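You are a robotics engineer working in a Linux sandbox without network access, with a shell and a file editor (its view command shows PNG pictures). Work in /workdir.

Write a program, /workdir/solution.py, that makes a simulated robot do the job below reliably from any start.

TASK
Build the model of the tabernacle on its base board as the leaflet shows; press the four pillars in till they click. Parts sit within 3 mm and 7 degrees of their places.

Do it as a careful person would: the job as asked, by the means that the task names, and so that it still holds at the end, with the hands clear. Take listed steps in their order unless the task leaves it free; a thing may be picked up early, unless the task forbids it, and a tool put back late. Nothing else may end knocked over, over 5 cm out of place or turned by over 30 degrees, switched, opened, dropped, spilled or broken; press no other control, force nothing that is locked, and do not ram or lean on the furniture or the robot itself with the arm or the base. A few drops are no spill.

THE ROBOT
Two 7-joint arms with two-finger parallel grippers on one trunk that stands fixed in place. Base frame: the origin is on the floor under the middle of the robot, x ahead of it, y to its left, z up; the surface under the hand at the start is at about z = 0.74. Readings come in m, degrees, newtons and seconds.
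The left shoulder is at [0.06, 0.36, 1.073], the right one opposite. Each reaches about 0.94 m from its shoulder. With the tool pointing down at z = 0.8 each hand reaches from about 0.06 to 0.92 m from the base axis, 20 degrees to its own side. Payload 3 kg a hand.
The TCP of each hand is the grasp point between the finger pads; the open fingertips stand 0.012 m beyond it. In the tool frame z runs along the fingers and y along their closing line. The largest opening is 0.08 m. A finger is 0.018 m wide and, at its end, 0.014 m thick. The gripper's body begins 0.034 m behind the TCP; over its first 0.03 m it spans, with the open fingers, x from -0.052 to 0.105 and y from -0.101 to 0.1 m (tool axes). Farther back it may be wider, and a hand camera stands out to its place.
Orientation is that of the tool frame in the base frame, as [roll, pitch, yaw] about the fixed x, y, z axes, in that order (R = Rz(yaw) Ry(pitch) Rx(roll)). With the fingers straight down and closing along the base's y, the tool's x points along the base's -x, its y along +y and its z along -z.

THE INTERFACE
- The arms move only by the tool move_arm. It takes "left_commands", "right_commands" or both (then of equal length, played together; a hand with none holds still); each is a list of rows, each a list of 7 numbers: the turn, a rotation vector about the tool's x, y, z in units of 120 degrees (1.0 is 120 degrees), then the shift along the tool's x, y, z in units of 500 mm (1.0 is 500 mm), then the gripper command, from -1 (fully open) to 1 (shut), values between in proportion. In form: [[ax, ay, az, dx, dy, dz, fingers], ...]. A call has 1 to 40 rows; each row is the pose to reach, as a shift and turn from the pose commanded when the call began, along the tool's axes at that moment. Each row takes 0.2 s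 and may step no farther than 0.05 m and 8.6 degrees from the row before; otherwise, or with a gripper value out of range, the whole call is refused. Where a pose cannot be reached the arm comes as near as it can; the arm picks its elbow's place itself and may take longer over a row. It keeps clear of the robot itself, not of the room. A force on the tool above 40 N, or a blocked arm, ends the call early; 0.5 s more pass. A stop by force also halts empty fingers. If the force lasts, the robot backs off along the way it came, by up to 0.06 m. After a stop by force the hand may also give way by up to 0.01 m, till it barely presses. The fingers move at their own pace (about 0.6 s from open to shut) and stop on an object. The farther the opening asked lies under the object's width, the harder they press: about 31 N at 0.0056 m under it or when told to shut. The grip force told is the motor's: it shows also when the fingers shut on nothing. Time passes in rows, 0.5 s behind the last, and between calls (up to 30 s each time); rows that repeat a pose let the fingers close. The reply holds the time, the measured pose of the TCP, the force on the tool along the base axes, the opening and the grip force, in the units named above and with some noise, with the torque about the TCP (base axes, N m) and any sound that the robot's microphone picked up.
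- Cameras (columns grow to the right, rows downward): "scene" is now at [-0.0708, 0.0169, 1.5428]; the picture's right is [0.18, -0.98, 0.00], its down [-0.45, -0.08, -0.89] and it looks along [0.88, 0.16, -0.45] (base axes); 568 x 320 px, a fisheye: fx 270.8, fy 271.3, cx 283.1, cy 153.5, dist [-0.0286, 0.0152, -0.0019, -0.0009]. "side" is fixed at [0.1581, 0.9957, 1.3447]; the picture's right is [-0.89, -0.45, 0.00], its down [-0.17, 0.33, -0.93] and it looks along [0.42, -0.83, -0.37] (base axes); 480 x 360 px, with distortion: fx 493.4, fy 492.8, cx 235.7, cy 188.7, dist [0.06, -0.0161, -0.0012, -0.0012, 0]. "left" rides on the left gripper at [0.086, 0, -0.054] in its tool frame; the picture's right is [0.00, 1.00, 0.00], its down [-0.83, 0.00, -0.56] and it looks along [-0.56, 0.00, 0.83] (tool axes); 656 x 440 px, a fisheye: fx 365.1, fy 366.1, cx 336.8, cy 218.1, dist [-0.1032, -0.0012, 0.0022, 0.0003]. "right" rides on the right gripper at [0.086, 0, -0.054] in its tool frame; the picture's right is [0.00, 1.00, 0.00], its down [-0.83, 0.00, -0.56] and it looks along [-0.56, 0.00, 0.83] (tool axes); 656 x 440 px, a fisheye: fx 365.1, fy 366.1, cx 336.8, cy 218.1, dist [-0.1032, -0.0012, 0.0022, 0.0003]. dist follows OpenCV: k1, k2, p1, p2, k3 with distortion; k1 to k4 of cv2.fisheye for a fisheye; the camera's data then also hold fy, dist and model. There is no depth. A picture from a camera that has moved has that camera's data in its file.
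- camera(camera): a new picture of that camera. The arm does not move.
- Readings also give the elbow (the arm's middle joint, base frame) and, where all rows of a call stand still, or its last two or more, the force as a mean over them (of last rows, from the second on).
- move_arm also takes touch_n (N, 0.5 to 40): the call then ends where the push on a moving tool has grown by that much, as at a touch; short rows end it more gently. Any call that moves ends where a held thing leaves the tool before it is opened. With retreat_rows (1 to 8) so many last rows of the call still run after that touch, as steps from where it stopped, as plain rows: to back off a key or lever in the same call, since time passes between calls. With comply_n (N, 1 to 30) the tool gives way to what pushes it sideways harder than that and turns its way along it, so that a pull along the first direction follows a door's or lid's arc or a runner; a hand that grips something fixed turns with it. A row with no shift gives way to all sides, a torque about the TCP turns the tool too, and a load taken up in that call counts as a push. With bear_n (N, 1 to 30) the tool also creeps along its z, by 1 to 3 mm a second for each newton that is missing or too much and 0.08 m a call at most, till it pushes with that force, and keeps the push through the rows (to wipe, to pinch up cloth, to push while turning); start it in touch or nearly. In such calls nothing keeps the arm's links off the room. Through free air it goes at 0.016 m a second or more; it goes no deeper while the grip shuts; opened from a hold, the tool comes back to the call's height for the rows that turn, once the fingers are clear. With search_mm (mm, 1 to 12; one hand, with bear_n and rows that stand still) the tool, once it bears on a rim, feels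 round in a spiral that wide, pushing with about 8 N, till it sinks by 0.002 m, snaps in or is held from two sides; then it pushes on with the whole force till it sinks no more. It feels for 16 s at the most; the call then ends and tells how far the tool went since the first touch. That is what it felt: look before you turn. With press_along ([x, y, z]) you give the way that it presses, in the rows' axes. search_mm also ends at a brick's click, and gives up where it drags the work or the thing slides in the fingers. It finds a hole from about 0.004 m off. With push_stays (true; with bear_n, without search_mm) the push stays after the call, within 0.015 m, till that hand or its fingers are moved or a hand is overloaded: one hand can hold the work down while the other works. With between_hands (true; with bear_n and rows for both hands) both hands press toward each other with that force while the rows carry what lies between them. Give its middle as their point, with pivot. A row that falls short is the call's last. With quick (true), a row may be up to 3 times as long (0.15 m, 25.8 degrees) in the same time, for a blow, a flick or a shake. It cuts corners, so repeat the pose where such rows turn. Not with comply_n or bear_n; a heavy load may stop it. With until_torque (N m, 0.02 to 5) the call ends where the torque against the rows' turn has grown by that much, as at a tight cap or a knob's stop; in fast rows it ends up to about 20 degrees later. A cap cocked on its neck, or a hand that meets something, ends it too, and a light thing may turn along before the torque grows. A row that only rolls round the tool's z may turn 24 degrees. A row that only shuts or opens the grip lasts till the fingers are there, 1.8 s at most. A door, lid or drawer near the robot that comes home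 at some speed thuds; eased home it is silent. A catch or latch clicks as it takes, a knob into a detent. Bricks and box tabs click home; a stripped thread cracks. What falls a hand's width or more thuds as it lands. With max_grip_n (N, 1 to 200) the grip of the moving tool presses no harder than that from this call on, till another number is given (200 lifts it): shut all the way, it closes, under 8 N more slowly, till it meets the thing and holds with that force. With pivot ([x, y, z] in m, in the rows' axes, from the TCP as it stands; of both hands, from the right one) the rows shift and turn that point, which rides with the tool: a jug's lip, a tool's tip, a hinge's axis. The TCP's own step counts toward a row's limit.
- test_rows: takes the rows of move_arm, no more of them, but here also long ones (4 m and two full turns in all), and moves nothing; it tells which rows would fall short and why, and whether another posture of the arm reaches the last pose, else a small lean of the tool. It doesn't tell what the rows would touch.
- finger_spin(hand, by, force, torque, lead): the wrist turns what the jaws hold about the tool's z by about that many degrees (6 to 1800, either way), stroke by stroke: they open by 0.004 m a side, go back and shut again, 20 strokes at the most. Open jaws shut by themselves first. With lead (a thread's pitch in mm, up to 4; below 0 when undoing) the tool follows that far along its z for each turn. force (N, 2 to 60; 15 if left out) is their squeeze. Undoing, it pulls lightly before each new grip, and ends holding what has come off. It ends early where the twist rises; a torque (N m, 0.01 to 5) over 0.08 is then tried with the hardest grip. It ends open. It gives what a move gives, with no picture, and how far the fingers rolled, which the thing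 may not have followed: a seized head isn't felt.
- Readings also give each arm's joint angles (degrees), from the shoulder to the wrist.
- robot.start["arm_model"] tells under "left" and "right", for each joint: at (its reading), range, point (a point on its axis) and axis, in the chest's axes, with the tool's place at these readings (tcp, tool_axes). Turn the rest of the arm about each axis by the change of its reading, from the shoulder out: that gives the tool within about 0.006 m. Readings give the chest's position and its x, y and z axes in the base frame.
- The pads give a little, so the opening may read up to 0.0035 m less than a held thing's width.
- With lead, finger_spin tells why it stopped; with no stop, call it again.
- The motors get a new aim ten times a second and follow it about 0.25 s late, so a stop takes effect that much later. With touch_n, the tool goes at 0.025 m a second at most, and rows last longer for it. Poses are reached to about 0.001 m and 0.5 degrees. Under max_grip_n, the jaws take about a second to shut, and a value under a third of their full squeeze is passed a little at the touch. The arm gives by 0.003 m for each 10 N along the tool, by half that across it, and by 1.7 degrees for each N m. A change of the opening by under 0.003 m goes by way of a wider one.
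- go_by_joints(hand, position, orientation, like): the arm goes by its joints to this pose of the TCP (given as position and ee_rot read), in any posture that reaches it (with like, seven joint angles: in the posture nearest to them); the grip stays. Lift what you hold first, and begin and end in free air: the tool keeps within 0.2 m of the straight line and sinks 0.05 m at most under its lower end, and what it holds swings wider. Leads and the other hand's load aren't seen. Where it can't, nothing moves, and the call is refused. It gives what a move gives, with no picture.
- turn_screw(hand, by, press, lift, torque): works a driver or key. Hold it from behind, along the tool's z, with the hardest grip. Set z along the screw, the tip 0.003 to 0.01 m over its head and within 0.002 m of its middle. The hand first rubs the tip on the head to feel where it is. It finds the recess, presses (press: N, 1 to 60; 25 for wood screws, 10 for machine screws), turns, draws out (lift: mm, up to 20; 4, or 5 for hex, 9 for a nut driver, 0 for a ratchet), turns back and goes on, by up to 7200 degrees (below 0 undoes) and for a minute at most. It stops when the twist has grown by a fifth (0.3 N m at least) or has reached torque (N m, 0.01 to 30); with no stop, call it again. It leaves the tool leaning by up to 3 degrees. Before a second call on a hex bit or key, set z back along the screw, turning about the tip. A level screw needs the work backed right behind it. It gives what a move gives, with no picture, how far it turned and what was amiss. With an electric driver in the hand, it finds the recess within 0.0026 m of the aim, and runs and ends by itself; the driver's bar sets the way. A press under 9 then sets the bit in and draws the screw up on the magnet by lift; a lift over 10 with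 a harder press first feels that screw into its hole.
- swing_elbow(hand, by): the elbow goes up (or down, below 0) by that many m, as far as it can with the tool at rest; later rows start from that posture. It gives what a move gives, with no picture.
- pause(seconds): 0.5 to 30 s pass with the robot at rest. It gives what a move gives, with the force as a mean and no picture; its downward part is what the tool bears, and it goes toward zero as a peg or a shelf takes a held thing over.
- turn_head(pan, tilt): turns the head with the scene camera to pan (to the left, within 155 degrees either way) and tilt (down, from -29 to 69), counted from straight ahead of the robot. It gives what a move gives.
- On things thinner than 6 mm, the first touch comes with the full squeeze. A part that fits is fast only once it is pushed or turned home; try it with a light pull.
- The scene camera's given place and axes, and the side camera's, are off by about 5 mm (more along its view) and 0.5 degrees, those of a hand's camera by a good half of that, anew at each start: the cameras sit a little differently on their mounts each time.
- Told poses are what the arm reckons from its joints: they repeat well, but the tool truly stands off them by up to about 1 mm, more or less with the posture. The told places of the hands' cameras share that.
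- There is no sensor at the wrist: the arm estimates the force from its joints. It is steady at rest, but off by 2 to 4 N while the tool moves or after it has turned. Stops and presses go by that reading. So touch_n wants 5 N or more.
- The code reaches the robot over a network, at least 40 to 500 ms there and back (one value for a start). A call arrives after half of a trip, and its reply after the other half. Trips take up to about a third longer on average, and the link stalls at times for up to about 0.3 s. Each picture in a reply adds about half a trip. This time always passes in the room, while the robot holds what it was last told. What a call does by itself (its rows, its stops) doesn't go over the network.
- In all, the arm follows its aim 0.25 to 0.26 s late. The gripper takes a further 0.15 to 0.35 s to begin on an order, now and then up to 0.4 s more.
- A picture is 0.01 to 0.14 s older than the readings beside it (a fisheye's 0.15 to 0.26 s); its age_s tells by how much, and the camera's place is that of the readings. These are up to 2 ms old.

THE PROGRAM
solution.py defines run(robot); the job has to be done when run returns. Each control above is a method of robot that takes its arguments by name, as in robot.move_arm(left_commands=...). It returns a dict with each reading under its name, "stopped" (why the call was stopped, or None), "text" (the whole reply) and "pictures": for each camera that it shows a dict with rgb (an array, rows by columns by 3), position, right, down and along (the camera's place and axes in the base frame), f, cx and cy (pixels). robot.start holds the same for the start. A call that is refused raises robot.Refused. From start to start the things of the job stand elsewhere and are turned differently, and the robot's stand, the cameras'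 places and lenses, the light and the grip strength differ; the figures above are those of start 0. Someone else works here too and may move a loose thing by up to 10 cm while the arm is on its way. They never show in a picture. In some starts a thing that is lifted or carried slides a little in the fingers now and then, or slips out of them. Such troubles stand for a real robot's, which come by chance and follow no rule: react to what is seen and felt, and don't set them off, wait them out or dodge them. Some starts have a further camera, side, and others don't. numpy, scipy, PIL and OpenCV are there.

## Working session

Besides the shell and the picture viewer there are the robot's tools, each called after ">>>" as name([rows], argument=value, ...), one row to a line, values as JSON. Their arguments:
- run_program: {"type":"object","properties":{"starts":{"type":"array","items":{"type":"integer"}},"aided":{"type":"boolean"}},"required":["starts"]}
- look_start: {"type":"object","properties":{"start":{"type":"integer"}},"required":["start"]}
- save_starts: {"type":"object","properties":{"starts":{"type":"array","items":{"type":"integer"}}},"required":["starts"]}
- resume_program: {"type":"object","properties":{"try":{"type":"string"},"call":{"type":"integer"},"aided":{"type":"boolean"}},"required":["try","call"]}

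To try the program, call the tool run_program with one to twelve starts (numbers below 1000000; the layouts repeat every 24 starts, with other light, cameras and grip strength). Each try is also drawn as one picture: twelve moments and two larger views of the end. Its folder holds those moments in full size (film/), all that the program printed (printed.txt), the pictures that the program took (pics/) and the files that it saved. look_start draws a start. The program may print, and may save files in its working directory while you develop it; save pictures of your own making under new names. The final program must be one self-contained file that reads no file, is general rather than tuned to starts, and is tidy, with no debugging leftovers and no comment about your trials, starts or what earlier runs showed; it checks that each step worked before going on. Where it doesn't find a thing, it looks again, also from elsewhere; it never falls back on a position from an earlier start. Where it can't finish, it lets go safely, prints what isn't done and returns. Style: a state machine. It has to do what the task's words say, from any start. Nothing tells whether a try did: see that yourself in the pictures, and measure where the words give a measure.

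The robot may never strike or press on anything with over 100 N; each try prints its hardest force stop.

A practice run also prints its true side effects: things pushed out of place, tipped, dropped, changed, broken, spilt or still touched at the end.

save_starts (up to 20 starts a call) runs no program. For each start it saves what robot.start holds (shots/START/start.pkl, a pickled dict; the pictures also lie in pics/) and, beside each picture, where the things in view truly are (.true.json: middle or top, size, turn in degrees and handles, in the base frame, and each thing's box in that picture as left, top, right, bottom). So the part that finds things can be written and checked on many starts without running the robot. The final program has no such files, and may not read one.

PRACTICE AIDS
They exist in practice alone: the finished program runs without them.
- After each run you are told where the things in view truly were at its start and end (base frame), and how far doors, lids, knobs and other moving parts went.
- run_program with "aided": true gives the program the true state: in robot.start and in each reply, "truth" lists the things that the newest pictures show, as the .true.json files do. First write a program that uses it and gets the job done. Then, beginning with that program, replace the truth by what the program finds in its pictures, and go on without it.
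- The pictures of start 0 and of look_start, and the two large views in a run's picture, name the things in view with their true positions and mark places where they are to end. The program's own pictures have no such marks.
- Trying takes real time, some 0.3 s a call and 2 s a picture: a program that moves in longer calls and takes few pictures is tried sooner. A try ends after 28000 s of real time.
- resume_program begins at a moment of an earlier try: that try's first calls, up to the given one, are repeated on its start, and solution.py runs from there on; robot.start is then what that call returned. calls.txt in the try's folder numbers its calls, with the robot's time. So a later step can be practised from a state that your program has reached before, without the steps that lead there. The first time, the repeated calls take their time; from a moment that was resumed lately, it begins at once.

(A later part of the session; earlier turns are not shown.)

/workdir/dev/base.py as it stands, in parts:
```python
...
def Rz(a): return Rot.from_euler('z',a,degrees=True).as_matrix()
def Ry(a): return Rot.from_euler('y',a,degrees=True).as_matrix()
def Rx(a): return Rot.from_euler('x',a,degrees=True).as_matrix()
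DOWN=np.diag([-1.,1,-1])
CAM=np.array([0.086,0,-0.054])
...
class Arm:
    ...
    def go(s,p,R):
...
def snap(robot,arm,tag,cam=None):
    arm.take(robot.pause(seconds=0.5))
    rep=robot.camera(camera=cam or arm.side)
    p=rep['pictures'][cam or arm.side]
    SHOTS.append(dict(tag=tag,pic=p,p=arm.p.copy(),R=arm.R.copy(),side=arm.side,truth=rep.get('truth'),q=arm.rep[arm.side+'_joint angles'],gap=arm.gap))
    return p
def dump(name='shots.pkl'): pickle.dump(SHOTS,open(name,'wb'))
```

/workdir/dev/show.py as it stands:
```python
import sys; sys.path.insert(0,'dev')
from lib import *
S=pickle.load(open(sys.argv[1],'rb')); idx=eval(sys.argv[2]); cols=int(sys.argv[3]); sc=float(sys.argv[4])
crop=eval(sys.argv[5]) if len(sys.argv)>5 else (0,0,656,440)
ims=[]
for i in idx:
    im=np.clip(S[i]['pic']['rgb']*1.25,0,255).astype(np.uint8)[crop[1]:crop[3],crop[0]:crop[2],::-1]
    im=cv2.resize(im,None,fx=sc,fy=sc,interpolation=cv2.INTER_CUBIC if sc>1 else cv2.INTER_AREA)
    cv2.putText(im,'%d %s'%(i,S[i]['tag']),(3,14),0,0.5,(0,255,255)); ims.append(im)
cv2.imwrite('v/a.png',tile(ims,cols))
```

View /workdir/v/c.png

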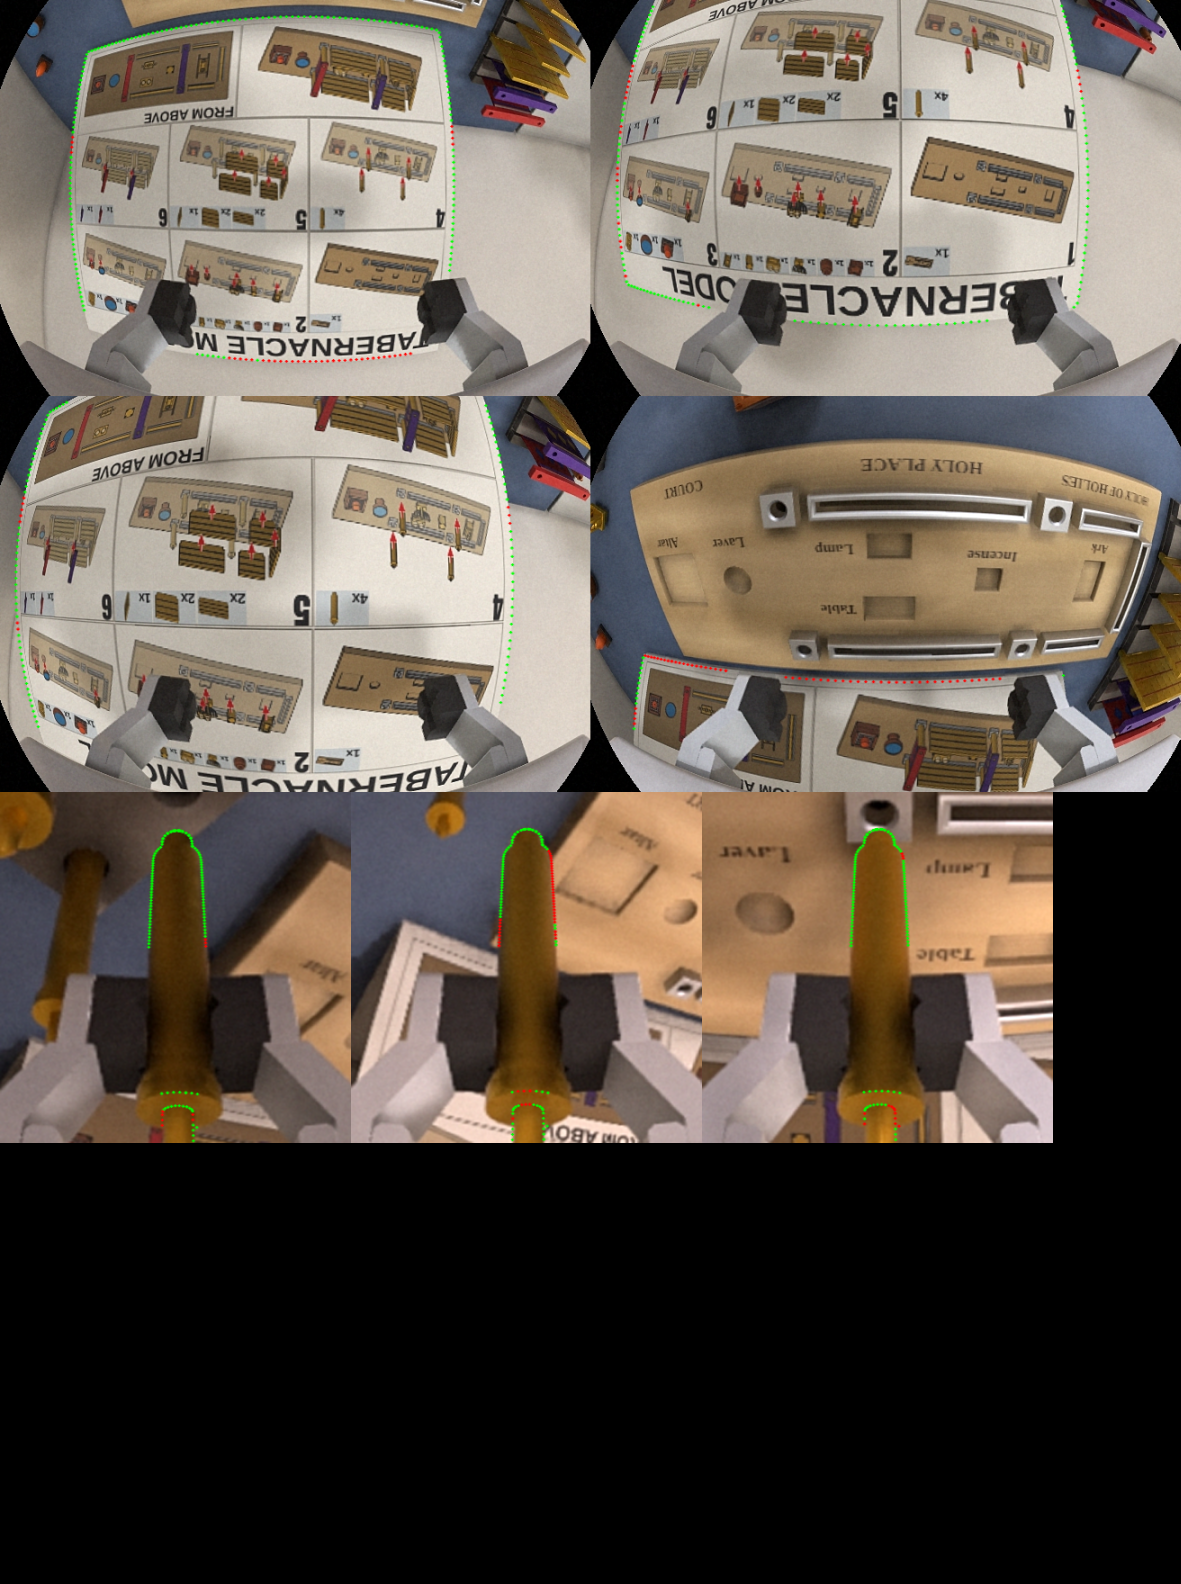

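```bash
cd /workdir
cat > dev/e8.py <<'EOF'
def run(robot):
    R=Arm(robot,'right'); L=Arm(robot,'left')
    T={t['name']:t for t in robot.start['truth']}
    b=np.array(T['model base board']['centre']); b[2]=0.76
    def see(A,tag,c,el,yaw,roll=0):
        Rm=Rz(yaw)@Ry(el-56)@Rx(roll)@DOWN
        if A.go(np.array(c)-Rm@CAM,Rm) is not None: snap(robot,A,tag)
    def near(A,pt,el,yaw,roll=0,d=0.18):
        Rm=Rz(yaw)@Ry(el-56)@Rx(roll)@DOWN
        see(A,'cal',pt-d*Rm@np.array([-0.56,0,0.83]),el,yaw,roll)
    L.go([0.42,0.45,1.05],DOWN)
    see(R,'survey',(0.50,-0.15,1.04),65,0); see(R,'survey',(0.50,-0.38,1.04),65,0)
    see(R,'survey',(0.80,-0.38,1.04),90,180); see(R,'survey',(0.68,-0.15,1.04),90,180)
    p=b+[-0.01,-0.02,0]
    near(R,p,85,150,0,0.2); near(R,p,56,80); near(R,p,35,0,0,0.2); near(R,p,56,0,25); near(R,p,56,0,-25); near(R,p,75,0); near(R,p,56,-80)
    R.go([0.42,-0.35,1.05],DOWN)
    see(L,'survey',(0.50,0.08,1.04),65,0); see(L,'survey',(0.66,0.15,1.04),90,180); see(L,'survey',(0.82,0.17,1.04),90,180)
    p=b+[-0.02,0.1,0]
    near(L,p,85,150,0,0.2); near(L,p,56,-80); near(L,p,35,0,0,0.2); near(L,p,56,0,25); near(L,p,56,0,-25); near(L,p,70,-20); near(L,p,50,60)
    dump()
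EOF
cat dev/base.py dev/e8.py > solution.py
```

```text
(no output)
```

>>> run_program(starts=[48], aided=true)

```text
start 48: the program ran to its end; ended at 93 s after 56 calls; force stops 0; side effects: none; picture: runs/012_start48/film.png
truly, at the start (base frame, m): model base board middle [0.755, -0.108, 0.755], turned -90.0 degrees; model ark middle [0.616, 0.153, 0.752], turned 39.0 degrees; winged ark lid middle [0.691, -0.37, 0.753], turned 150.0 degrees; incense altar middle [0.599, -0.239, 0.757], turned 27.0 degrees; showbread table middle [0.639, -0.458, 0.756], turned 73.0 degrees; seven-branched lampstand middle [0.576, -0.084, 0.764], turned -27.0 degrees; laver foot middle [0.928, 0.254, 0.753], turned 10.0 degrees; laver basin middle [0.763, -0.443, 0.749], turned -139.0 degrees; bronze altar middle [0.63, -0.169, 0.757], turned -167.0 degrees; fire grate middle [0.842, -0.477, 0.754], turned 120.0 degrees; end wall panel middle [0.771, 0.156, 0.783], turned -91.0 degrees; short wall panel middle [0.701, 0.157, 0.783], turned -91.0 degrees; short wall panel middle [0.806, 0.155, 0.783], turned -91.0 degrees; long wall panel middle [0.736, 0.156, 0.783], turned -91.0 degrees; long wall panel middle [0.841, 0.154, 0.783], turned -91.0 degrees; purple veil panel middle [0.876, 0.154, 0.78], turned -91.0 degrees
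truly, at the end (base frame, m): model base board middle [0.755, -0.108, 0.755], turned -90.0 degrees; model ark middle [0.616, 0.153, 0.752], turned 39.0 degrees; winged ark lid middle [0.691, -0.37, 0.753], turned 150.0 degrees; incense altar middle [0.599, -0.239, 0.757], turned 27.0 degrees; showbread table middle [0.639, -0.458, 0.756], turned 73.0 degrees; seven-branched lampstand middle [0.576, -0.084, 0.764], turned -27.0 degrees; laver foot middle [0.928, 0.254, 0.753], turned 10.0 degrees; laver basin middle [0.763, -0.443, 0.749], turned -139.0 degrees; bronze altar middle [0.63, -0.169, 0.757], turned -167.0 degrees; fire grate middle [0.842, -0.477, 0.754], turned 120.0 degrees; end wall panel middle [0.771, 0.156, 0.783], turned -91.0 degrees; short wall panel middle [0.701, 0.157, 0.783], turned -91.0 degrees; short wall panel middle [0.806, 0.155, 0.783], turned -91.0 degrees; long wall panel middle [0.736, 0.156, 0.783], turned -91.0 degrees; long wall panel middle [0.841, 0.154, 0.783], turned -91.0 degrees; purple veil panel middle [0.876, 0.154, 0.78], turned -91.0 degrees
no ik [ 0.7621 -0.128   0.855 ]
no ik [ 0.7202 -0.0483  0.8465]
no ik [ 0.7432 -0.011   0.8561]
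```

```bash
cd /workdir && python dev/show.py runs/012_start48/shots.pkl "[0,1,2,3,4,5,10,11,12]" 3 0.72
```

```text
(no output)
```

View /workdir/v/a.png

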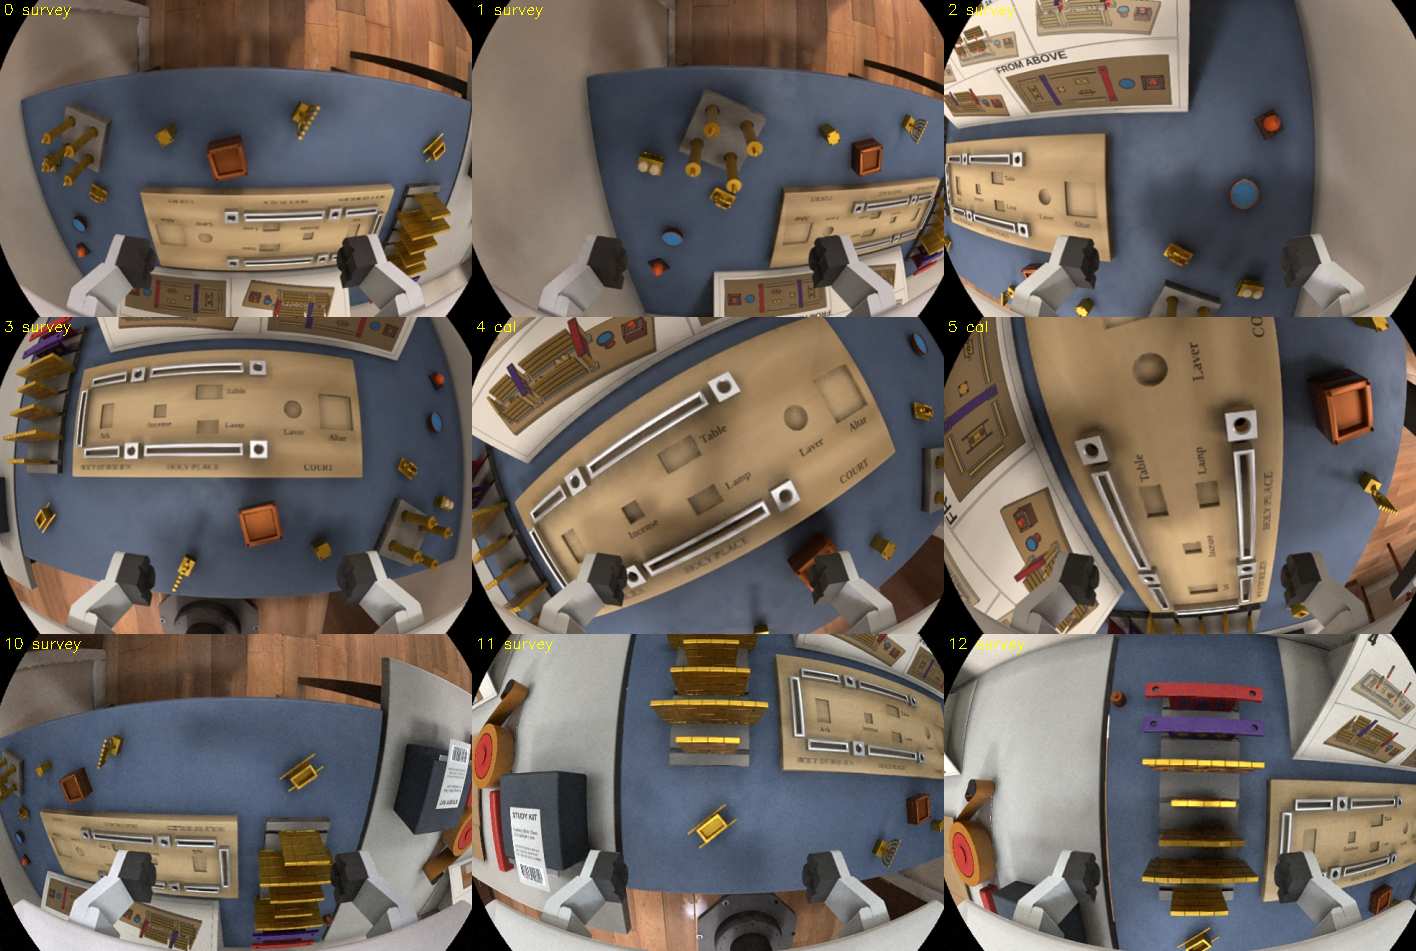

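>>> run_program(starts=[49,50,51,52,53,54,55,56,57,58,59,60], aided=true)

```text
start 49: the program ran to its end; ended at 85 s after 59 calls; force stops 0; side effects: none; picture: runs/013_start49/film.png
truly, at the start (base frame, m): model base board middle [0.755, -0.158, 0.755], turned -90.0 degrees; model ark middle [0.623, -0.406, 0.752], turned 69.0 degrees; winged ark lid middle [0.629, -0.221, 0.753], turned 68.0 degrees; incense altar middle [0.624, -0.089, 0.757], turned -25.0 degrees; showbread table middle [0.816, -0.473, 0.756], turned 0.0 degrees; seven-branched lampstand middle [0.559, -0.164, 0.764], turned 136.0 degrees; laver foot middle [0.607, 0.053, 0.753], turned -48.0 degrees; laver basin middle [0.573, -0.538, 0.749], turned 21.0 degrees; bronze altar middle [0.742, -0.488, 0.757], turned 162.0 degrees; fire grate middle [0.769, -0.41, 0.754], turned -142.0 degrees; end wall panel middle [0.738, 0.125, 0.783], turned -98.0 degrees; short wall panel middle [0.668, 0.134, 0.783], turned -98.0 degrees; short wall panel middle [0.772, 0.12, 0.783], turned -98.0 degrees; long wall panel middle [0.703, 0.129, 0.783], turned -98.0 degrees; long wall panel middle [0.807, 0.115, 0.783], turned -98.0 degrees; purple veil panel middle [0.842, 0.111, 0.78], turned -98.0 degrees
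truly, at the end (base frame, m): model base board middle [0.755, -0.158, 0.755], turned -90.0 degrees; model ark middle [0.623, -0.406, 0.752], turned 69.0 degrees; winged ark lid middle [0.629, -0.221, 0.753], turned 68.0 degrees; incense altar middle [0.624, -0.089, 0.757], turned -25.0 degrees; showbread table middle [0.816, -0.473, 0.756], turned 0.0 degrees; seven-branched lampstand middle [0.559, -0.164, 0.764], turned 136.0 degrees; laver foot middle [0.607, 0.053, 0.753], turned -48.0 degrees; laver basin middle [0.573, -0.538, 0.749], turned 21.0 degrees; bronze altar middle [0.742, -0.488, 0.757], turned 162.0 degrees; fire grate middle [0.769, -0.41, 0.754], turned -142.0 degrees; end wall panel middle [0.738, 0.125, 0.783], turned -98.0 degrees; short wall panel middle [0.668, 0.134, 0.783], turned -98.0 degrees; short wall panel middle [0.772, 0.12, 0.783], turned -98.0 degrees; long wall panel middle [0.703, 0.129, 0.783], turned -98.0 degrees; long wall panel middle [0.807, 0.115, 0.783], turned -98.0 degrees; purple veil panel middle [0.842, 0.111, 0.78], turned -98.0 degrees
no ik [ 0.7202 -0.0983  0.8465]
no ik [ 0.7432 -0.061   0.8561]

start 50: the program ran to its end; ended at 70 s after 50 calls; force stops 0; side effects: none; picture: runs/013_start50/film.png
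truly, at the start (base frame, m): model base board middle [0.798, -0.198, 0.755], turned -89.0 degrees; model ark middle [0.621, -0.156, 0.752], turned 151.0 degrees; winged ark lid middle [0.657, -0.102, 0.753], turned 94.0 degrees; incense altar middle [0.669, -0.306, 0.757], turned -87.0 degrees; showbread table middle [0.627, -0.258, 0.756], turned -177.0 degrees; seven-branched lampstand middle [0.682, -0.037, 0.764], turned 55.0 degrees; laver foot middle [0.625, -0.012, 0.753], turned 116.0 degrees; laver basin middle [0.805, -0.58, 0.749], turned -13.0 degrees; bronze altar middle [0.796, -0.472, 0.757], turned 134.0 degrees; fire grate middle [0.676, -0.532, 0.754], turned -80.0 degrees; end wall panel middle [0.731, 0.081, 0.783], turned -83.0 degrees; short wall panel middle [0.662, 0.073, 0.783], turned -83.0 degrees; short wall panel middle [0.766, 0.085, 0.783], turned -83.0 degrees; long wall panel middle [0.697, 0.077, 0.783], turned -83.0 degrees; long wall panel middle [0.801, 0.089, 0.783], turned -83.0 degrees; purple veil panel middle [0.836, 0.093, 0.78], turned -83.0 degrees
truly, at the end (base frame, m): model base board middle [0.798, -0.198, 0.755], turned -89.0 degrees; model ark middle [0.621, -0.156, 0.752], turned 151.0 degrees; winged ark lid middle [0.657, -0.102, 0.753], turned 94.0 degrees; incense altar middle [0.669, -0.306, 0.757], turned -87.0 degrees; showbread table middle [0.627, -0.258, 0.756], turned -177.0 degrees; seven-branched lampstand middle [0.682, -0.037, 0.764], turned 55.0 degrees; laver foot middle [0.625, -0.012, 0.753], turned 116.0 degrees; laver basin middle [0.805, -0.58, 0.749], turned -13.0 degrees; bronze altar middle [0.796, -0.472, 0.757], turned 134.0 degrees; fire grate middle [0.676, -0.532, 0.754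], turned -80.0 degrees; end wall panel middle [0.731, 0.081, 0.783], turned -83.0 degrees; short wall panel middle [0.662, 0.073, 0.783], turned -83.0 degrees; short wall panel middle [0.766, 0.085, 0.783], turned -83.0 degrees; long wall panel middle [0.697, 0.077, 0.783], turned -83.0 degrees; long wall panel middle [0.801, 0.089, 0.783], turned -83.0 degrees; purple veil panel middle [0.836, 0.093, 0.78], turned -83.0 degrees
no ik [ 0.8051 -0.218   0.855 ]
no ik [ 0.7754 -0.0834  0.8554]
no ik [ 0.7632 -0.1383  0.8465]
no ik [ 0.7862 -0.101   0.8561]
no ik [ 0.7657 -0.1194  0.8533]

start 51: the program ran to its end; ended at 72 s after 56 calls; force stops 0; side effects: none; picture: runs/013_start51/film.png
truly, at the start (base frame, m): model base board middle [0.796, -0.106, 0.755], turned -92.0 degrees; model ark middle [0.62, 0.137, 0.752], turned 15.0 degrees; winged ark lid middle [0.837, -0.418, 0.753], turned -101.0 degrees; incense altar middle [0.664, 0.026, 0.757], turned 160.0 degrees; showbread table middle [0.647, -0.06, 0.756], turned -85.0 degrees; seven-branched lampstand middle [0.639, -0.189, 0.764], turned 26.0 degrees; laver foot middle [0.664, -0.114, 0.753], turned -74.0 degrees; laver basin middle [0.679, -0.484, 0.749], turned -1.0 degrees; bronze altar middle [0.785, -0.36, 0.757], turned -65.0 degrees; fire grate middle [0.743, -0.436, 0.754], turned -19.0 degrees; end wall panel middle [0.749, 0.193, 0.783], turned -90.0 degrees; short wall panel middle [0.679, 0.193, 0.783], turned -90.0 degrees; short wall panel middle [0.784, 0.193, 0.783], turned -90.0 degrees; long wall panel middle [0.714, 0.193, 0.783], turned -90.0 degrees; long wall panel middle [0.819, 0.194, 0.783], turned -90.0 degrees; purple veil panel middle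 [0.854, 0.194, 0.78], turned -90.0 degrees
truly, at the end (base frame, m): model base board middle [0.796, -0.106, 0.755], turned -92.0 degrees; model ark middle [0.62, 0.137, 0.752], turned 15.0 degrees; winged ark lid middle [0.837, -0.418, 0.753], turned -101.0 degrees; incense altar middle [0.664, 0.026, 0.757], turned 160.0 degrees; showbread table middle [0.647, -0.06, 0.756], turned -85.0 degrees; seven-branched lampstand middle [0.639, -0.189, 0.764], turned 26.0 degrees; laver foot middle [0.664, -0.114, 0.753], turned -74.0 degrees; laver basin middle [0.679, -0.484, 0.749], turned -1.0 degrees; bronze altar middle [0.785, -0.36, 0.757], turned -65.0 degrees; fire grate middle [0.743, -0.436, 0.754], turned -19.0 degrees; end wall panel middle [0.749, 0.193, 0.783], turned -90.0 degrees; short wall panel middle [0.679, 0.193, 0.783], turned -90.0 degrees; short wall panel middle [0.784, 0.193, 0.783], turned -90.0 degrees; long wall panel middle [0.714, 0.193, 0.783], turned -90.0 degrees; long wall panel middle [0.819, 0.194, 0.783], turned -90.0 degrees; purple veil panel middle [0.854, 0.194, 0.78], turned -90.0 degrees
no ik [ 0.8031 -0.126   0.855 ]
no ik [ 0.7612 -0.0463  0.8465]
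no ik [ 0.7842 -0.009   0.8561]

start 52: the program ran to its end; ended at 91 s after 59 calls; force stops 0; side effects: none; picture: runs/013_start52/film.png
truly, at the start (base frame, m): model base board middle [0.756, -0.157, 0.755], turned -87.0 degrees; model ark middle [0.623, -0.259, 0.752], turned 168.0 degrees; winged ark lid middle [0.603, -0.118, 0.753], turned 15.0 degrees; incense altar middle [0.611, -0.163, 0.757], turned 75.0 degrees; showbread table middle [0.628, -0.008, 0.756], turned 56.0 degrees; seven-branched lampstand middle [0.705, -0.427, 0.764], turned -96.0 degrees; laver foot middle [0.545, 0.126, 0.753], turned 84.0 degrees; laver basin middle [0.842, -0.535, 0.749], turned -110.0 degrees; bronze altar middle [0.804, -0.385, 0.757], turned -13.0 degrees; fire grate middle [0.79, -0.523, 0.754], turned -98.0 degrees; end wall panel middle [0.677, 0.138, 0.783], turned -93.0 degrees; short wall panel middle [0.607, 0.142, 0.783], turned -93.0 degrees; short wall panel middle [0.712, 0.136, 0.783], turned -93.0 degrees; long wall panel middle [0.642, 0.14, 0.783], turned -93.0 degrees; long wall panel middle [0.747, 0.134, 0.783], turned -93.0 degrees; purple veil panel middle [0.782, 0.132, 0.78], turned -93.0 degrees
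truly, at the end (base frame, m): model base board middle [0.756, -0.157, 0.755], turned -87.0 degrees; model ark middle [0.623, -0.259, 0.752], turned 168.0 degrees; winged ark lid middle [0.603, -0.118, 0.753], turned 15.0 degrees; incense altar middle [0.611, -0.163, 0.757], turned 75.0 degrees; showbread table middle [0.628, -0.008, 0.756], turned 56.0 degrees; seven-branched lampstand middle [0.705, -0.427, 0.764], turned -96.0 degrees; laver foot middle [0.545, 0.126, 0.753], turned 84.0 degrees; laver basin middle [0.842, -0.535, 0.749], turned -110.0 degrees; bronze altar middle [0.804, -0.385, 0.757], turned -13.0 degrees; fire grate middle [0.79, -0.523, 0.754], turned -98.0 degrees; end wall panel middle [0.677, 0.138, 0.783], turned -93.0 degrees; short wall panel middle [0.607, 0.142, 0.783], turned -93.0 degrees; short wall panel middle [0.712, 0.136, 0.783], turned -93.0 degrees; long wall panel middle [0.642, 0.14, 0.783], turned -93.0 degrees; long wall panel middle [0.747, 0.134, 0.783], turned -93.0 degrees; purple veil panel middle [0.782, 0.132, 0.78], turned -93.0 degrees
no ik [ 0.7212 -0.0973  0.8465]
no ik [ 0.7442 -0.06    0.8561]

start 53: the program ran to its end; ended at 68 s after 53 calls; force stops 0; side effects: none; picture: runs/013_start53/film.png
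truly, at the start (base frame, m): model base board middle [0.755, -0.211, 0.755], turned -93.0 degrees; model ark middle [0.603, -0.189, 0.752], turned -154.0 degrees; winged ark lid middle [0.74, -0.521, 0.753], turned 118.0 degrees; incense altar middle [0.625, -0.296, 0.757], turned 81.0 degrees; showbread table middle [0.631, -0.119, 0.756], turned -108.0 degrees; seven-branched lampstand middle [0.627, -0.372, 0.764], turned -156.0 degrees; laver foot middle [0.668, 0.147, 0.753], turned -50.0 degrees; laver basin middle [0.842, -0.564, 0.749], turned 161.0 degrees; bronze altar middle [0.777, -0.459, 0.757], turned 78.0 degrees; fire grate middle [0.583, -0.603, 0.754], turned -104.0 degrees; end wall panel middle [0.638, 0.069, 0.783], turned -93.0 degrees; short wall panel middle [0.568, 0.073, 0.783], turned -93.0 degrees; short wall panel middle [0.673, 0.067, 0.783], turned -93.0 degrees; long wall panel middle [0.603, 0.071, 0.783], turned -93.0 degrees; long wall panel middle [0.708, 0.065, 0.783], turned -93.0 degrees; purple veil panel middle [0.743, 0.063, 0.78], turned -93.0 degrees
truly, at the end (base frame, m): model base board middle [0.755, -0.211, 0.755], turned -93.0 degrees; model ark middle [0.603, -0.189, 0.752], turned -154.0 degrees; winged ark lid middle [0.74, -0.521, 0.753], turned 118.0 degrees; incense altar middle [0.625, -0.296, 0.757], turned 81.0 degrees; showbread table middle [0.631, -0.119, 0.756], turned -108.0 degrees; seven-branched lampstand middle [0.627, -0.372, 0.764], turned -156.0 degrees; laver foot middle [0.668, 0.147, 0.753], turned -50.0 degrees; laver basin middle [0.842, -0.564, 0.749], turned 161.0 degrees; bronze altar middle [0.777, -0.459, 0.757], turned 78.0 degrees; fire grate middle [0.583, -0.603, 0.754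], turned -104.0 degrees; end wall panel middle [0.638, 0.069, 0.783], turned -93.0 degrees; short wall panel middle [0.568, 0.073, 0.783], turned -93.0 degrees; short wall panel middle [0.673, 0.067, 0.783], turned -93.0 degrees; long wall panel middle [0.603, 0.071, 0.783], turned -93.0 degrees; long wall panel middle [0.708, 0.065, 0.783], turned -93.0 degrees; purple veil panel middle [0.743, 0.063, 0.78], turned -93.0 degrees
no ik [ 0.7324 -0.0964  0.8554]
no ik [ 0.7202 -0.1513  0.8465]
no ik [ 0.7432 -0.114   0.8561]
no ik [ 0.7227 -0.1324  0.8533]

start 54: the program ran to its end; ended at 77 s after 59 calls; force stops 0; side effects: none; picture: runs/013_start54/film.png
truly, at the start (base frame, m): model base board middle [0.751, -0.101, 0.755], turned -89.0 degrees; model ark middle [0.573, 0.118, 0.752], turned 168.0 degrees; winged ark lid middle [0.629, -0.492, 0.753], turned 132.0 degrees; incense altar middle [0.644, -0.245, 0.757], turned -139.0 degrees; showbread table middle [0.631, -0.097, 0.756], turned 54.0 degrees; seven-branched lampstand middle [0.805, -0.372, 0.764], turned 52.0 degrees; laver foot middle [0.578, -0.032, 0.753], turned -114.0 degrees; laver basin middle [0.93, -0.441, 0.749], turned 121.0 degrees; bronze altar middle [0.711, -0.351, 0.757], turned 82.0 degrees; fire grate middle [0.562, -0.198, 0.754], turned -165.0 degrees; end wall panel middle [0.716, 0.161, 0.783], turned -83.0 degrees; short wall panel middle [0.647, 0.153, 0.783], turned -83.0 degrees; short wall panel middle [0.751, 0.165, 0.783], turned -83.0 degrees; long wall panel middle [0.681, 0.157, 0.783], turned -83.0 degrees; long wall panel middle [0.785, 0.17, 0.783], turned -83.0 degrees; purple veil panel middle [0.82, 0.174, 0.78], turned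 -83.0 degrees
truly, at the end (base frame, m): model base board middle [0.751, -0.101, 0.755], turned -89.0 degrees; model ark middle [0.573, 0.118, 0.752], turned 168.0 degrees; winged ark lid middle [0.629, -0.492, 0.753], turned 132.0 degrees; incense altar middle [0.644, -0.245, 0.757], turned -139.0 degrees; showbread table middle [0.631, -0.097, 0.756], turned 54.0 degrees; seven-branched lampstand middle [0.805, -0.372, 0.764], turned 52.0 degrees; laver foot middle [0.578, -0.032, 0.753], turned -114.0 degrees; laver basin middle [0.93, -0.441, 0.749], turned 121.0 degrees; bronze altar middle [0.711, -0.351, 0.757], turned 82.0 degrees; fire grate middle [0.562, -0.198, 0.754], turned -165.0 degrees; end wall panel middle [0.716, 0.161, 0.783], turned -83.0 degrees; short wall panel middle [0.647, 0.153, 0.783], turned -83.0 degrees; short wall panel middle [0.751, 0.165, 0.783], turned -83.0 degrees; long wall panel middle [0.684, 0.158, 0.783], turned -83.0 degrees; long wall panel middle [0.785, 0.17, 0.783], turned -83.0 degrees; purple veil panel middle [0.82, 0.174, 0.78], turned -83.0 degrees
no ik [ 0.7162 -0.0413  0.8465]
no ik [ 0.7392 -0.004   0.8561]

start 55: the program ran to its end; ended at 78 s after 53 calls; force stops 0; side effects: none; picture: runs/013_start55/film.png
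truly, at the start (base frame, m): model base board middle [0.755, -0.208, 0.755], turned -90.0 degrees; model ark middle [0.616, -0.199, 0.752], turned 67.0 degrees; winged ark lid middle [0.785, -0.426, 0.753], turned 18.0 degrees; incense altar middle [0.612, -0.426, 0.757], turned -148.0 degrees; showbread table middle [0.59, -0.347, 0.756], turned 127.0 degrees; seven-branched lampstand middle [0.588, -0.029, 0.764], turned 44.0 degrees; laver foot middle [0.703, -0.003, 0.753], turned 87.0 degrees; laver basin middle [0.704, -0.587, 0.749], turned -4.0 degrees; bronze altar middle [0.793, -0.568, 0.757], turned 81.0 degrees; fire grate middle [0.607, -0.483, 0.754], turned -94.0 degrees; end wall panel middle [0.708, 0.081, 0.783], turned -84.0 degrees; short wall panel middle [0.638, 0.073, 0.783], turned -84.0 degrees; short wall panel middle [0.743, 0.084, 0.783], turned -84.0 degrees; long wall panel middle [0.673, 0.077, 0.783], turned -84.0 degrees; long wall panel middle [0.778, 0.088, 0.783], turned -84.0 degrees; purple veil panel middle [0.812, 0.092, 0.78], turned -84.0 degrees
truly, at the end (base frame, m): model base board middle [0.755, -0.208, 0.755], turned -90.0 degrees; model ark middle [0.616, -0.199, 0.752], turned 67.0 degrees; winged ark lid middle [0.785, -0.426, 0.753], turned 18.0 degrees; incense altar middle [0.612, -0.426, 0.757], turned -148.0 degrees; showbread table middle [0.59, -0.347, 0.756], turned 127.0 degrees; seven-branched lampstand middle [0.588, -0.029, 0.764], turned 44.0 degrees; laver foot middle [0.703, -0.003, 0.753], turned 87.0 degrees; laver basin middle [0.704, -0.587, 0.749], turned -4.0 degrees; bronze altar middle [0.793, -0.568, 0.757], turned 81.0 degrees; fire grate middle [0.607, -0.483, 0.754], turned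 -94.0 degrees; end wall panel middle [0.708, 0.081, 0.783], turned -84.0 degrees; short wall panel middle [0.638, 0.073, 0.783], turned -84.0 degrees; short wall panel middle [0.743, 0.084, 0.783], turned -84.0 degrees; long wall panel middle [0.673, 0.077, 0.783], turned -84.0 degrees; long wall panel middle [0.778, 0.088, 0.783], turned -84.0 degrees; purple veil panel middle [0.812, 0.092, 0.78], turned -84.0 degrees
no ik [ 0.7324 -0.0934  0.8554]
no ik [ 0.7202 -0.1483  0.8465]
no ik [ 0.7432 -0.111   0.8561]
no ik [ 0.7227 -0.1294  0.8533]

start 56: the program ran to its end; ended at 82 s after 59 calls; force stops 0; side effects: none; picture: runs/013_start56/film.png
truly, at the start (base frame, m): model base board middle [0.755, -0.158, 0.755], turned -90.0 degrees; model ark middle [0.618, -0.196, 0.752], turned 2.0 degrees; winged ark lid middle [0.89, -0.457, 0.753], turned -1.0 degrees; incense altar middle [0.625, -0.093, 0.757], turned 14.0 degrees; showbread table middle [0.833, -0.457, 0.756], turned -179.0 degrees; seven-branched lampstand middle [0.568, -0.406, 0.764], turned -84.0 degrees; laver foot middle [0.645, -0.137, 0.753], turned 84.0 degrees; laver basin middle [0.771, -0.398, 0.749], turned 54.0 degrees; bronze altar middle [0.665, -0.515, 0.757], turned 31.0 degrees; fire grate middle [0.779, -0.475, 0.754], turned 116.0 degrees; end wall panel middle [0.661, 0.108, 0.783], turned -94.0 degrees; short wall panel middle [0.591, 0.113, 0.783], turned -94.0 degrees; short wall panel middle [0.696, 0.106, 0.783], turned -94.0 degrees; long wall panel middle [0.626, 0.11, 0.783], turned -94.0 degrees; long wall panel middle [0.73, 0.103, 0.783], turned -94.0 degrees; purple veil panel middle [0.765, 0.101, 0.78], turned -94.0 degrees
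truly, at the end (base frame, m): model base board middle [0.755, -0.158, 0.755], turned -90.0 degrees; model ark middle [0.618, -0.196, 0.752], turned 2.0 degrees; winged ark lid middle [0.89, -0.457, 0.753], turned -1.0 degrees; incense altar middle [0.625, -0.093, 0.757], turned 14.0 degrees; showbread table middle [0.833, -0.457, 0.756], turned -179.0 degrees; seven-branched lampstand middle [0.568, -0.406, 0.764], turned -84.0 degrees; laver foot middle [0.645, -0.137, 0.753], turned 84.0 degrees; laver basin middle [0.771, -0.398, 0.749], turned 54.0 degrees; bronze altar middle [0.665, -0.515, 0.757], turned 31.0 degrees; fire grate middle [0.779, -0.475, 0.754], turned 116.0 degrees; end wall panel middle [0.661, 0.108, 0.783], turned -94.0 degrees; short wall panel middle [0.591, 0.113, 0.783], turned -94.0 degrees; short wall panel middle [0.696, 0.106, 0.783], turned -94.0 degrees; long wall panel middle [0.626, 0.11, 0.783], turned -94.0 degrees; long wall panel middle [0.73, 0.103, 0.783], turned -94.0 degrees; purple veil panel middle [0.765, 0.101, 0.78], turned -94.0 degrees
no ik [ 0.7202 -0.0983  0.8465]
no ik [ 0.7432 -0.061   0.8561]

start 57: the program ran to its end; ended at 85 s after 59 calls; force stops 0; side effects: none; picture: runs/013_start57/film.png
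truly, at the start (base frame, m): model base board middle [0.755, -0.158, 0.755], turned -90.0 degrees; model ark middle [0.607, -0.094, 0.752], turned 133.0 degrees; winged ark lid middle [0.766, -0.406, 0.753], turned 40.0 degrees; incense altar middle [0.621, -0.153, 0.757], turned 145.0 degrees; showbread table middle [0.604, -0.027, 0.756], turned 52.0 degrees; seven-branched lampstand middle [0.714, -0.443, 0.764], turned -43.0 degrees; laver foot middle [0.57, 0.102, 0.753], turned 154.0 degrees; laver basin middle [0.743, -0.519, 0.749], turned -151.0 degrees; bronze altar middle [0.668, -0.528, 0.757], turned -75.0 degrees; fire grate middle [0.849, -0.526, 0.754], turned 15.0 degrees; end wall panel middle [0.765, 0.113, 0.783], turned -90.0 degrees; short wall panel middle [0.695, 0.112, 0.783], turned -90.0 degrees; short wall panel middle [0.8, 0.113, 0.783], turned -90.0 degrees; long wall panel middle [0.73, 0.113, 0.783], turned -90.0 degrees; long wall panel middle [0.835, 0.114, 0.783], turned -90.0 degrees; purple veil panel middle [0.87, 0.114, 0.78], turned -90.0 degrees
truly, at the end (base frame, m): model base board middle [0.755, -0.158, 0.755], turned -90.0 degrees; model ark middle [0.607, -0.094, 0.752], turned 133.0 degrees; winged ark lid middle [0.766, -0.406, 0.753], turned 40.0 degrees; incense altar middle [0.621, -0.153, 0.757], turned 145.0 degrees; showbread table middle [0.604, -0.027, 0.756], turned 52.0 degrees; seven-branched lampstand middle [0.714, -0.443, 0.764], turned -43.0 degrees; laver foot middle [0.57, 0.102, 0.753], turned 154.0 degrees; laver basin middle [0.743, -0.519, 0.749], turned -151.0 degrees; bronze altar middle [0.668, -0.528, 0.757], turned -75.0 degrees; fire grate middle [0.849, -0.526, 0.754], turned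 15.0 degrees; end wall panel middle [0.765, 0.113, 0.783], turned -90.0 degrees; short wall panel middle [0.695, 0.112, 0.783], turned -90.0 degrees; short wall panel middle [0.8, 0.113, 0.783], turned -90.0 degrees; long wall panel middle [0.73, 0.113, 0.783], turned -90.0 degrees; long wall panel middle [0.835, 0.114, 0.783], turned -90.0 degrees; purple veil panel middle [0.87, 0.114, 0.78], turned -90.0 degrees
no ik [ 0.7202 -0.0983  0.8465]
no ik [ 0.7432 -0.061   0.8561]

start 58: the program ran to its end; ended at 99 s after 59 calls; force stops 0; side effects: none; picture: runs/013_start58/film.png
truly, at the start (base frame, m): model base board middle [0.732, -0.178, 0.755], turned -91.0 degrees; model ark middle [0.582, -0.102, 0.752], turned 170.0 degrees; winged ark lid middle [0.592, -0.299, 0.753], turned -156.0 degrees; incense altar middle [0.593, 0.143, 0.757], turned 122.0 degrees; showbread table middle [0.773, -0.421, 0.756], turned 47.0 degrees; seven-branched lampstand middle [0.576, -0.247, 0.764], turned -159.0 degrees; laver foot middle [0.568, -0.172, 0.753], turned -56.0 degrees; laver basin middle [0.836, -0.55, 0.749], turned -78.0 degrees; bronze altar middle [0.817, -0.478, 0.757], turned 92.0 degrees; fire grate middle [0.726, -0.529, 0.754], turned -160.0 degrees; end wall panel middle [0.74, 0.117, 0.783], turned -99.0 degrees; short wall panel middle [0.671, 0.128, 0.783], turned -99.0 degrees; short wall panel middle [0.775, 0.111, 0.783], turned -99.0 degrees; long wall panel middle [0.706, 0.122, 0.783], turned -99.0 degrees; long wall panel middle [0.809, 0.105, 0.783], turned -99.0 degrees; purple veil panel middle [0.844, 0.099, 0.78], turned -99.0 degrees
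truly, at the end (base frame, m): model base board middle [0.732, -0.178, 0.755], turned -91.0 degrees; model ark middle [0.582, -0.102, 0.752], turned 170.0 degrees; winged ark lid middle [0.592, -0.299, 0.753], turned -156.0 degrees; incense altar middle [0.593, 0.143, 0.757], turned 122.0 degrees; showbread table middle [0.773, -0.421, 0.756], turned 47.0 degrees; seven-branched lampstand middle [0.576, -0.247, 0.764], turned -159.0 degrees; laver foot middle [0.568, -0.172, 0.753], turned -56.0 degrees; laver basin middle [0.836, -0.55, 0.749], turned -78.0 degrees; bronze altar middle [0.817, -0.478, 0.757], turned 92.0 degrees; fire grate middle [0.726, -0.529, 0.754], turned -160.0 degrees; end wall panel middle [0.74, 0.117, 0.783], turned -99.0 degrees; short wall panel middle [0.671, 0.128, 0.783], turned -99.0 degrees; short wall panel middle [0.775, 0.111, 0.783], turned -99.0 degrees; long wall panel middle [0.706, 0.122, 0.783], turned -99.0 degrees; long wall panel middle [0.809, 0.105, 0.783], turned -99.0 degrees; purple veil panel middle [0.844, 0.099, 0.78], turned -99.0 degrees
no ik [ 0.6972 -0.1183  0.8465]
no ik [ 0.7202 -0.081   0.8561]

start 59: the program ran to its end; ended at 94 s after 59 calls; force stops 0; side effects: none; picture: runs/013_start59/film.png
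truly, at the start (base frame, m): model base board middle [0.734, -0.116, 0.755], turned -92.0 degrees; model ark middle [0.597, 0.063, 0.752], turned -138.0 degrees; winged ark lid middle [0.702, -0.462, 0.753], turned 64.0 degrees; incense altar middle [0.597, -0.263, 0.757], turned 143.0 degrees; showbread table middle [0.753, -0.371, 0.756], turned 61.0 degrees; seven-branched lampstand middle [0.58, -0.072, 0.764], turned 157.0 degrees; laver foot middle [0.563, 0.207, 0.753], turned -90.0 degrees; laver basin middle [0.878, -0.461, 0.749], turned -15.0 degrees; bronze altar middle [0.801, -0.454, 0.757], turned -65.0 degrees; fire grate middle [0.595, -0.161, 0.754], turned 50.0 degrees; end wall panel middle [0.699, 0.186, 0.783], turned -90.0 degrees; short wall panel middle [0.629, 0.185, 0.783], turned -90.0 degrees; short wall panel middle [0.734, 0.186, 0.783], turned -90.0 degrees; long wall panel middle [0.664, 0.186, 0.783], turned -90.0 degrees; long wall panel middle [0.769, 0.186, 0.783], turned -90.0 degrees; purple veil panel middle [0.804, 0.186, 0.78], turned -90.0 degrees
truly, at the end (base frame, m): model base board middle [0.734, -0.116, 0.755], turned -92.0 degrees; model ark middle [0.597, 0.063, 0.752], turned -138.0 degrees; winged ark lid middle [0.702, -0.462, 0.753], turned 64.0 degrees; incense altar middle [0.597, -0.263, 0.757], turned 143.0 degrees; showbread table middle [0.753, -0.371, 0.756], turned 61.0 degrees; seven-branched lampstand middle [0.58, -0.072, 0.764], turned 157.0 degrees; laver foot middle [0.563, 0.207, 0.753], turned -90.0 degrees; laver basin middle [0.878, -0.461, 0.749], turned -15.0 degrees; bronze altar middle [0.801, -0.454, 0.757], turned -65.0 degrees; fire grate middle [0.595, -0.161, 0.754], turned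 50.0 degrees; end wall panel middle [0.699, 0.186, 0.783], turned -90.0 degrees; short wall panel middle [0.629, 0.185, 0.783], turned -90.0 degrees; short wall panel middle [0.734, 0.186, 0.783], turned -90.0 degrees; long wall panel middle [0.664, 0.186, 0.783], turned -90.0 degrees; long wall panel middle [0.769, 0.186, 0.783], turned -90.0 degrees; purple veil panel middle [0.804, 0.186, 0.78], turned -90.0 degrees
no ik [ 0.6992 -0.0563  0.8465]
no ik [ 0.7222 -0.019   0.8561]

start 60: the program ran to its end; ended at 87 s after 59 calls; force stops 0; side effects: none; picture: runs/013_start60/film.png
truly, at the start (base frame, m): model base board middle [0.744, -0.128, 0.755], turned -85.0 degrees; model ark middle [0.568, 0.087, 0.752], turned -70.0 degrees; winged ark lid middle [0.766, -0.421, 0.753], turned 134.0 degrees; incense altar middle [0.559, -0.097, 0.757], turned 55.0 degrees; showbread table middle [0.545, -0.029, 0.756], turned 8.0 degrees; seven-branched lampstand middle [0.835, -0.405, 0.764], turned 169.0 degrees; laver foot middle [0.584, 0.222, 0.753], turned 20.0 degrees; laver basin middle [0.815, -0.473, 0.749], turned 166.0 degrees; bronze altar middle [0.587, -0.203, 0.757], turned 141.0 degrees; fire grate middle [0.619, -0.401, 0.754], turned 71.0 degrees; end wall panel middle [0.719, 0.142, 0.783], turned -84.0 degrees; short wall panel middle [0.649, 0.135, 0.783], turned -84.0 degrees; short wall panel middle [0.754, 0.146, 0.783], turned -84.0 degrees; long wall panel middle [0.684, 0.139, 0.783], turned -84.0 degrees; long wall panel middle [0.789, 0.15, 0.783], turned -84.0 degrees; purple veil panel middle [0.823, 0.153, 0.78], turned -84.0 degrees
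truly, at the end (base frame, m): model base board middle [0.744, -0.128, 0.755], turned -85.0 degrees; model ark middle [0.568, 0.087, 0.752], turned -70.0 degrees; winged ark lid middle [0.766, -0.421, 0.753], turned 134.0 degrees; incense altar middle [0.559, -0.097, 0.757], turned 55.0 degrees; showbread table middle [0.545, -0.029, 0.756], turned 8.0 degrees; seven-branched lampstand middle [0.835, -0.405, 0.764], turned 169.0 degrees; laver foot middle [0.584, 0.222, 0.753], turned 20.0 degrees; laver basin middle [0.815, -0.473, 0.749], turned 166.0 degrees; bronze altar middle [0.587, -0.203, 0.757], turned 141.0 degrees; fire grate middle [0.619, -0.401, 0.754], turned 71.0 degrees; end wall panel middle [0.719, 0.142, 0.783], turned -84.0 degrees; short wall panel middle [0.649, 0.135, 0.783], turned -84.0 degrees; short wall panel middle [0.754, 0.146, 0.783], turned -84.0 degrees; long wall panel middle [0.684, 0.139, 0.783], turned -84.0 degrees; long wall panel middle [0.789, 0.15, 0.783], turned -84.0 degrees; purple veil panel middle [0.823, 0.153, 0.78], turned -84.0 degrees
no ik [ 0.7092 -0.0683  0.8465]
no ik [ 0.7322 -0.031   0.8561]
```

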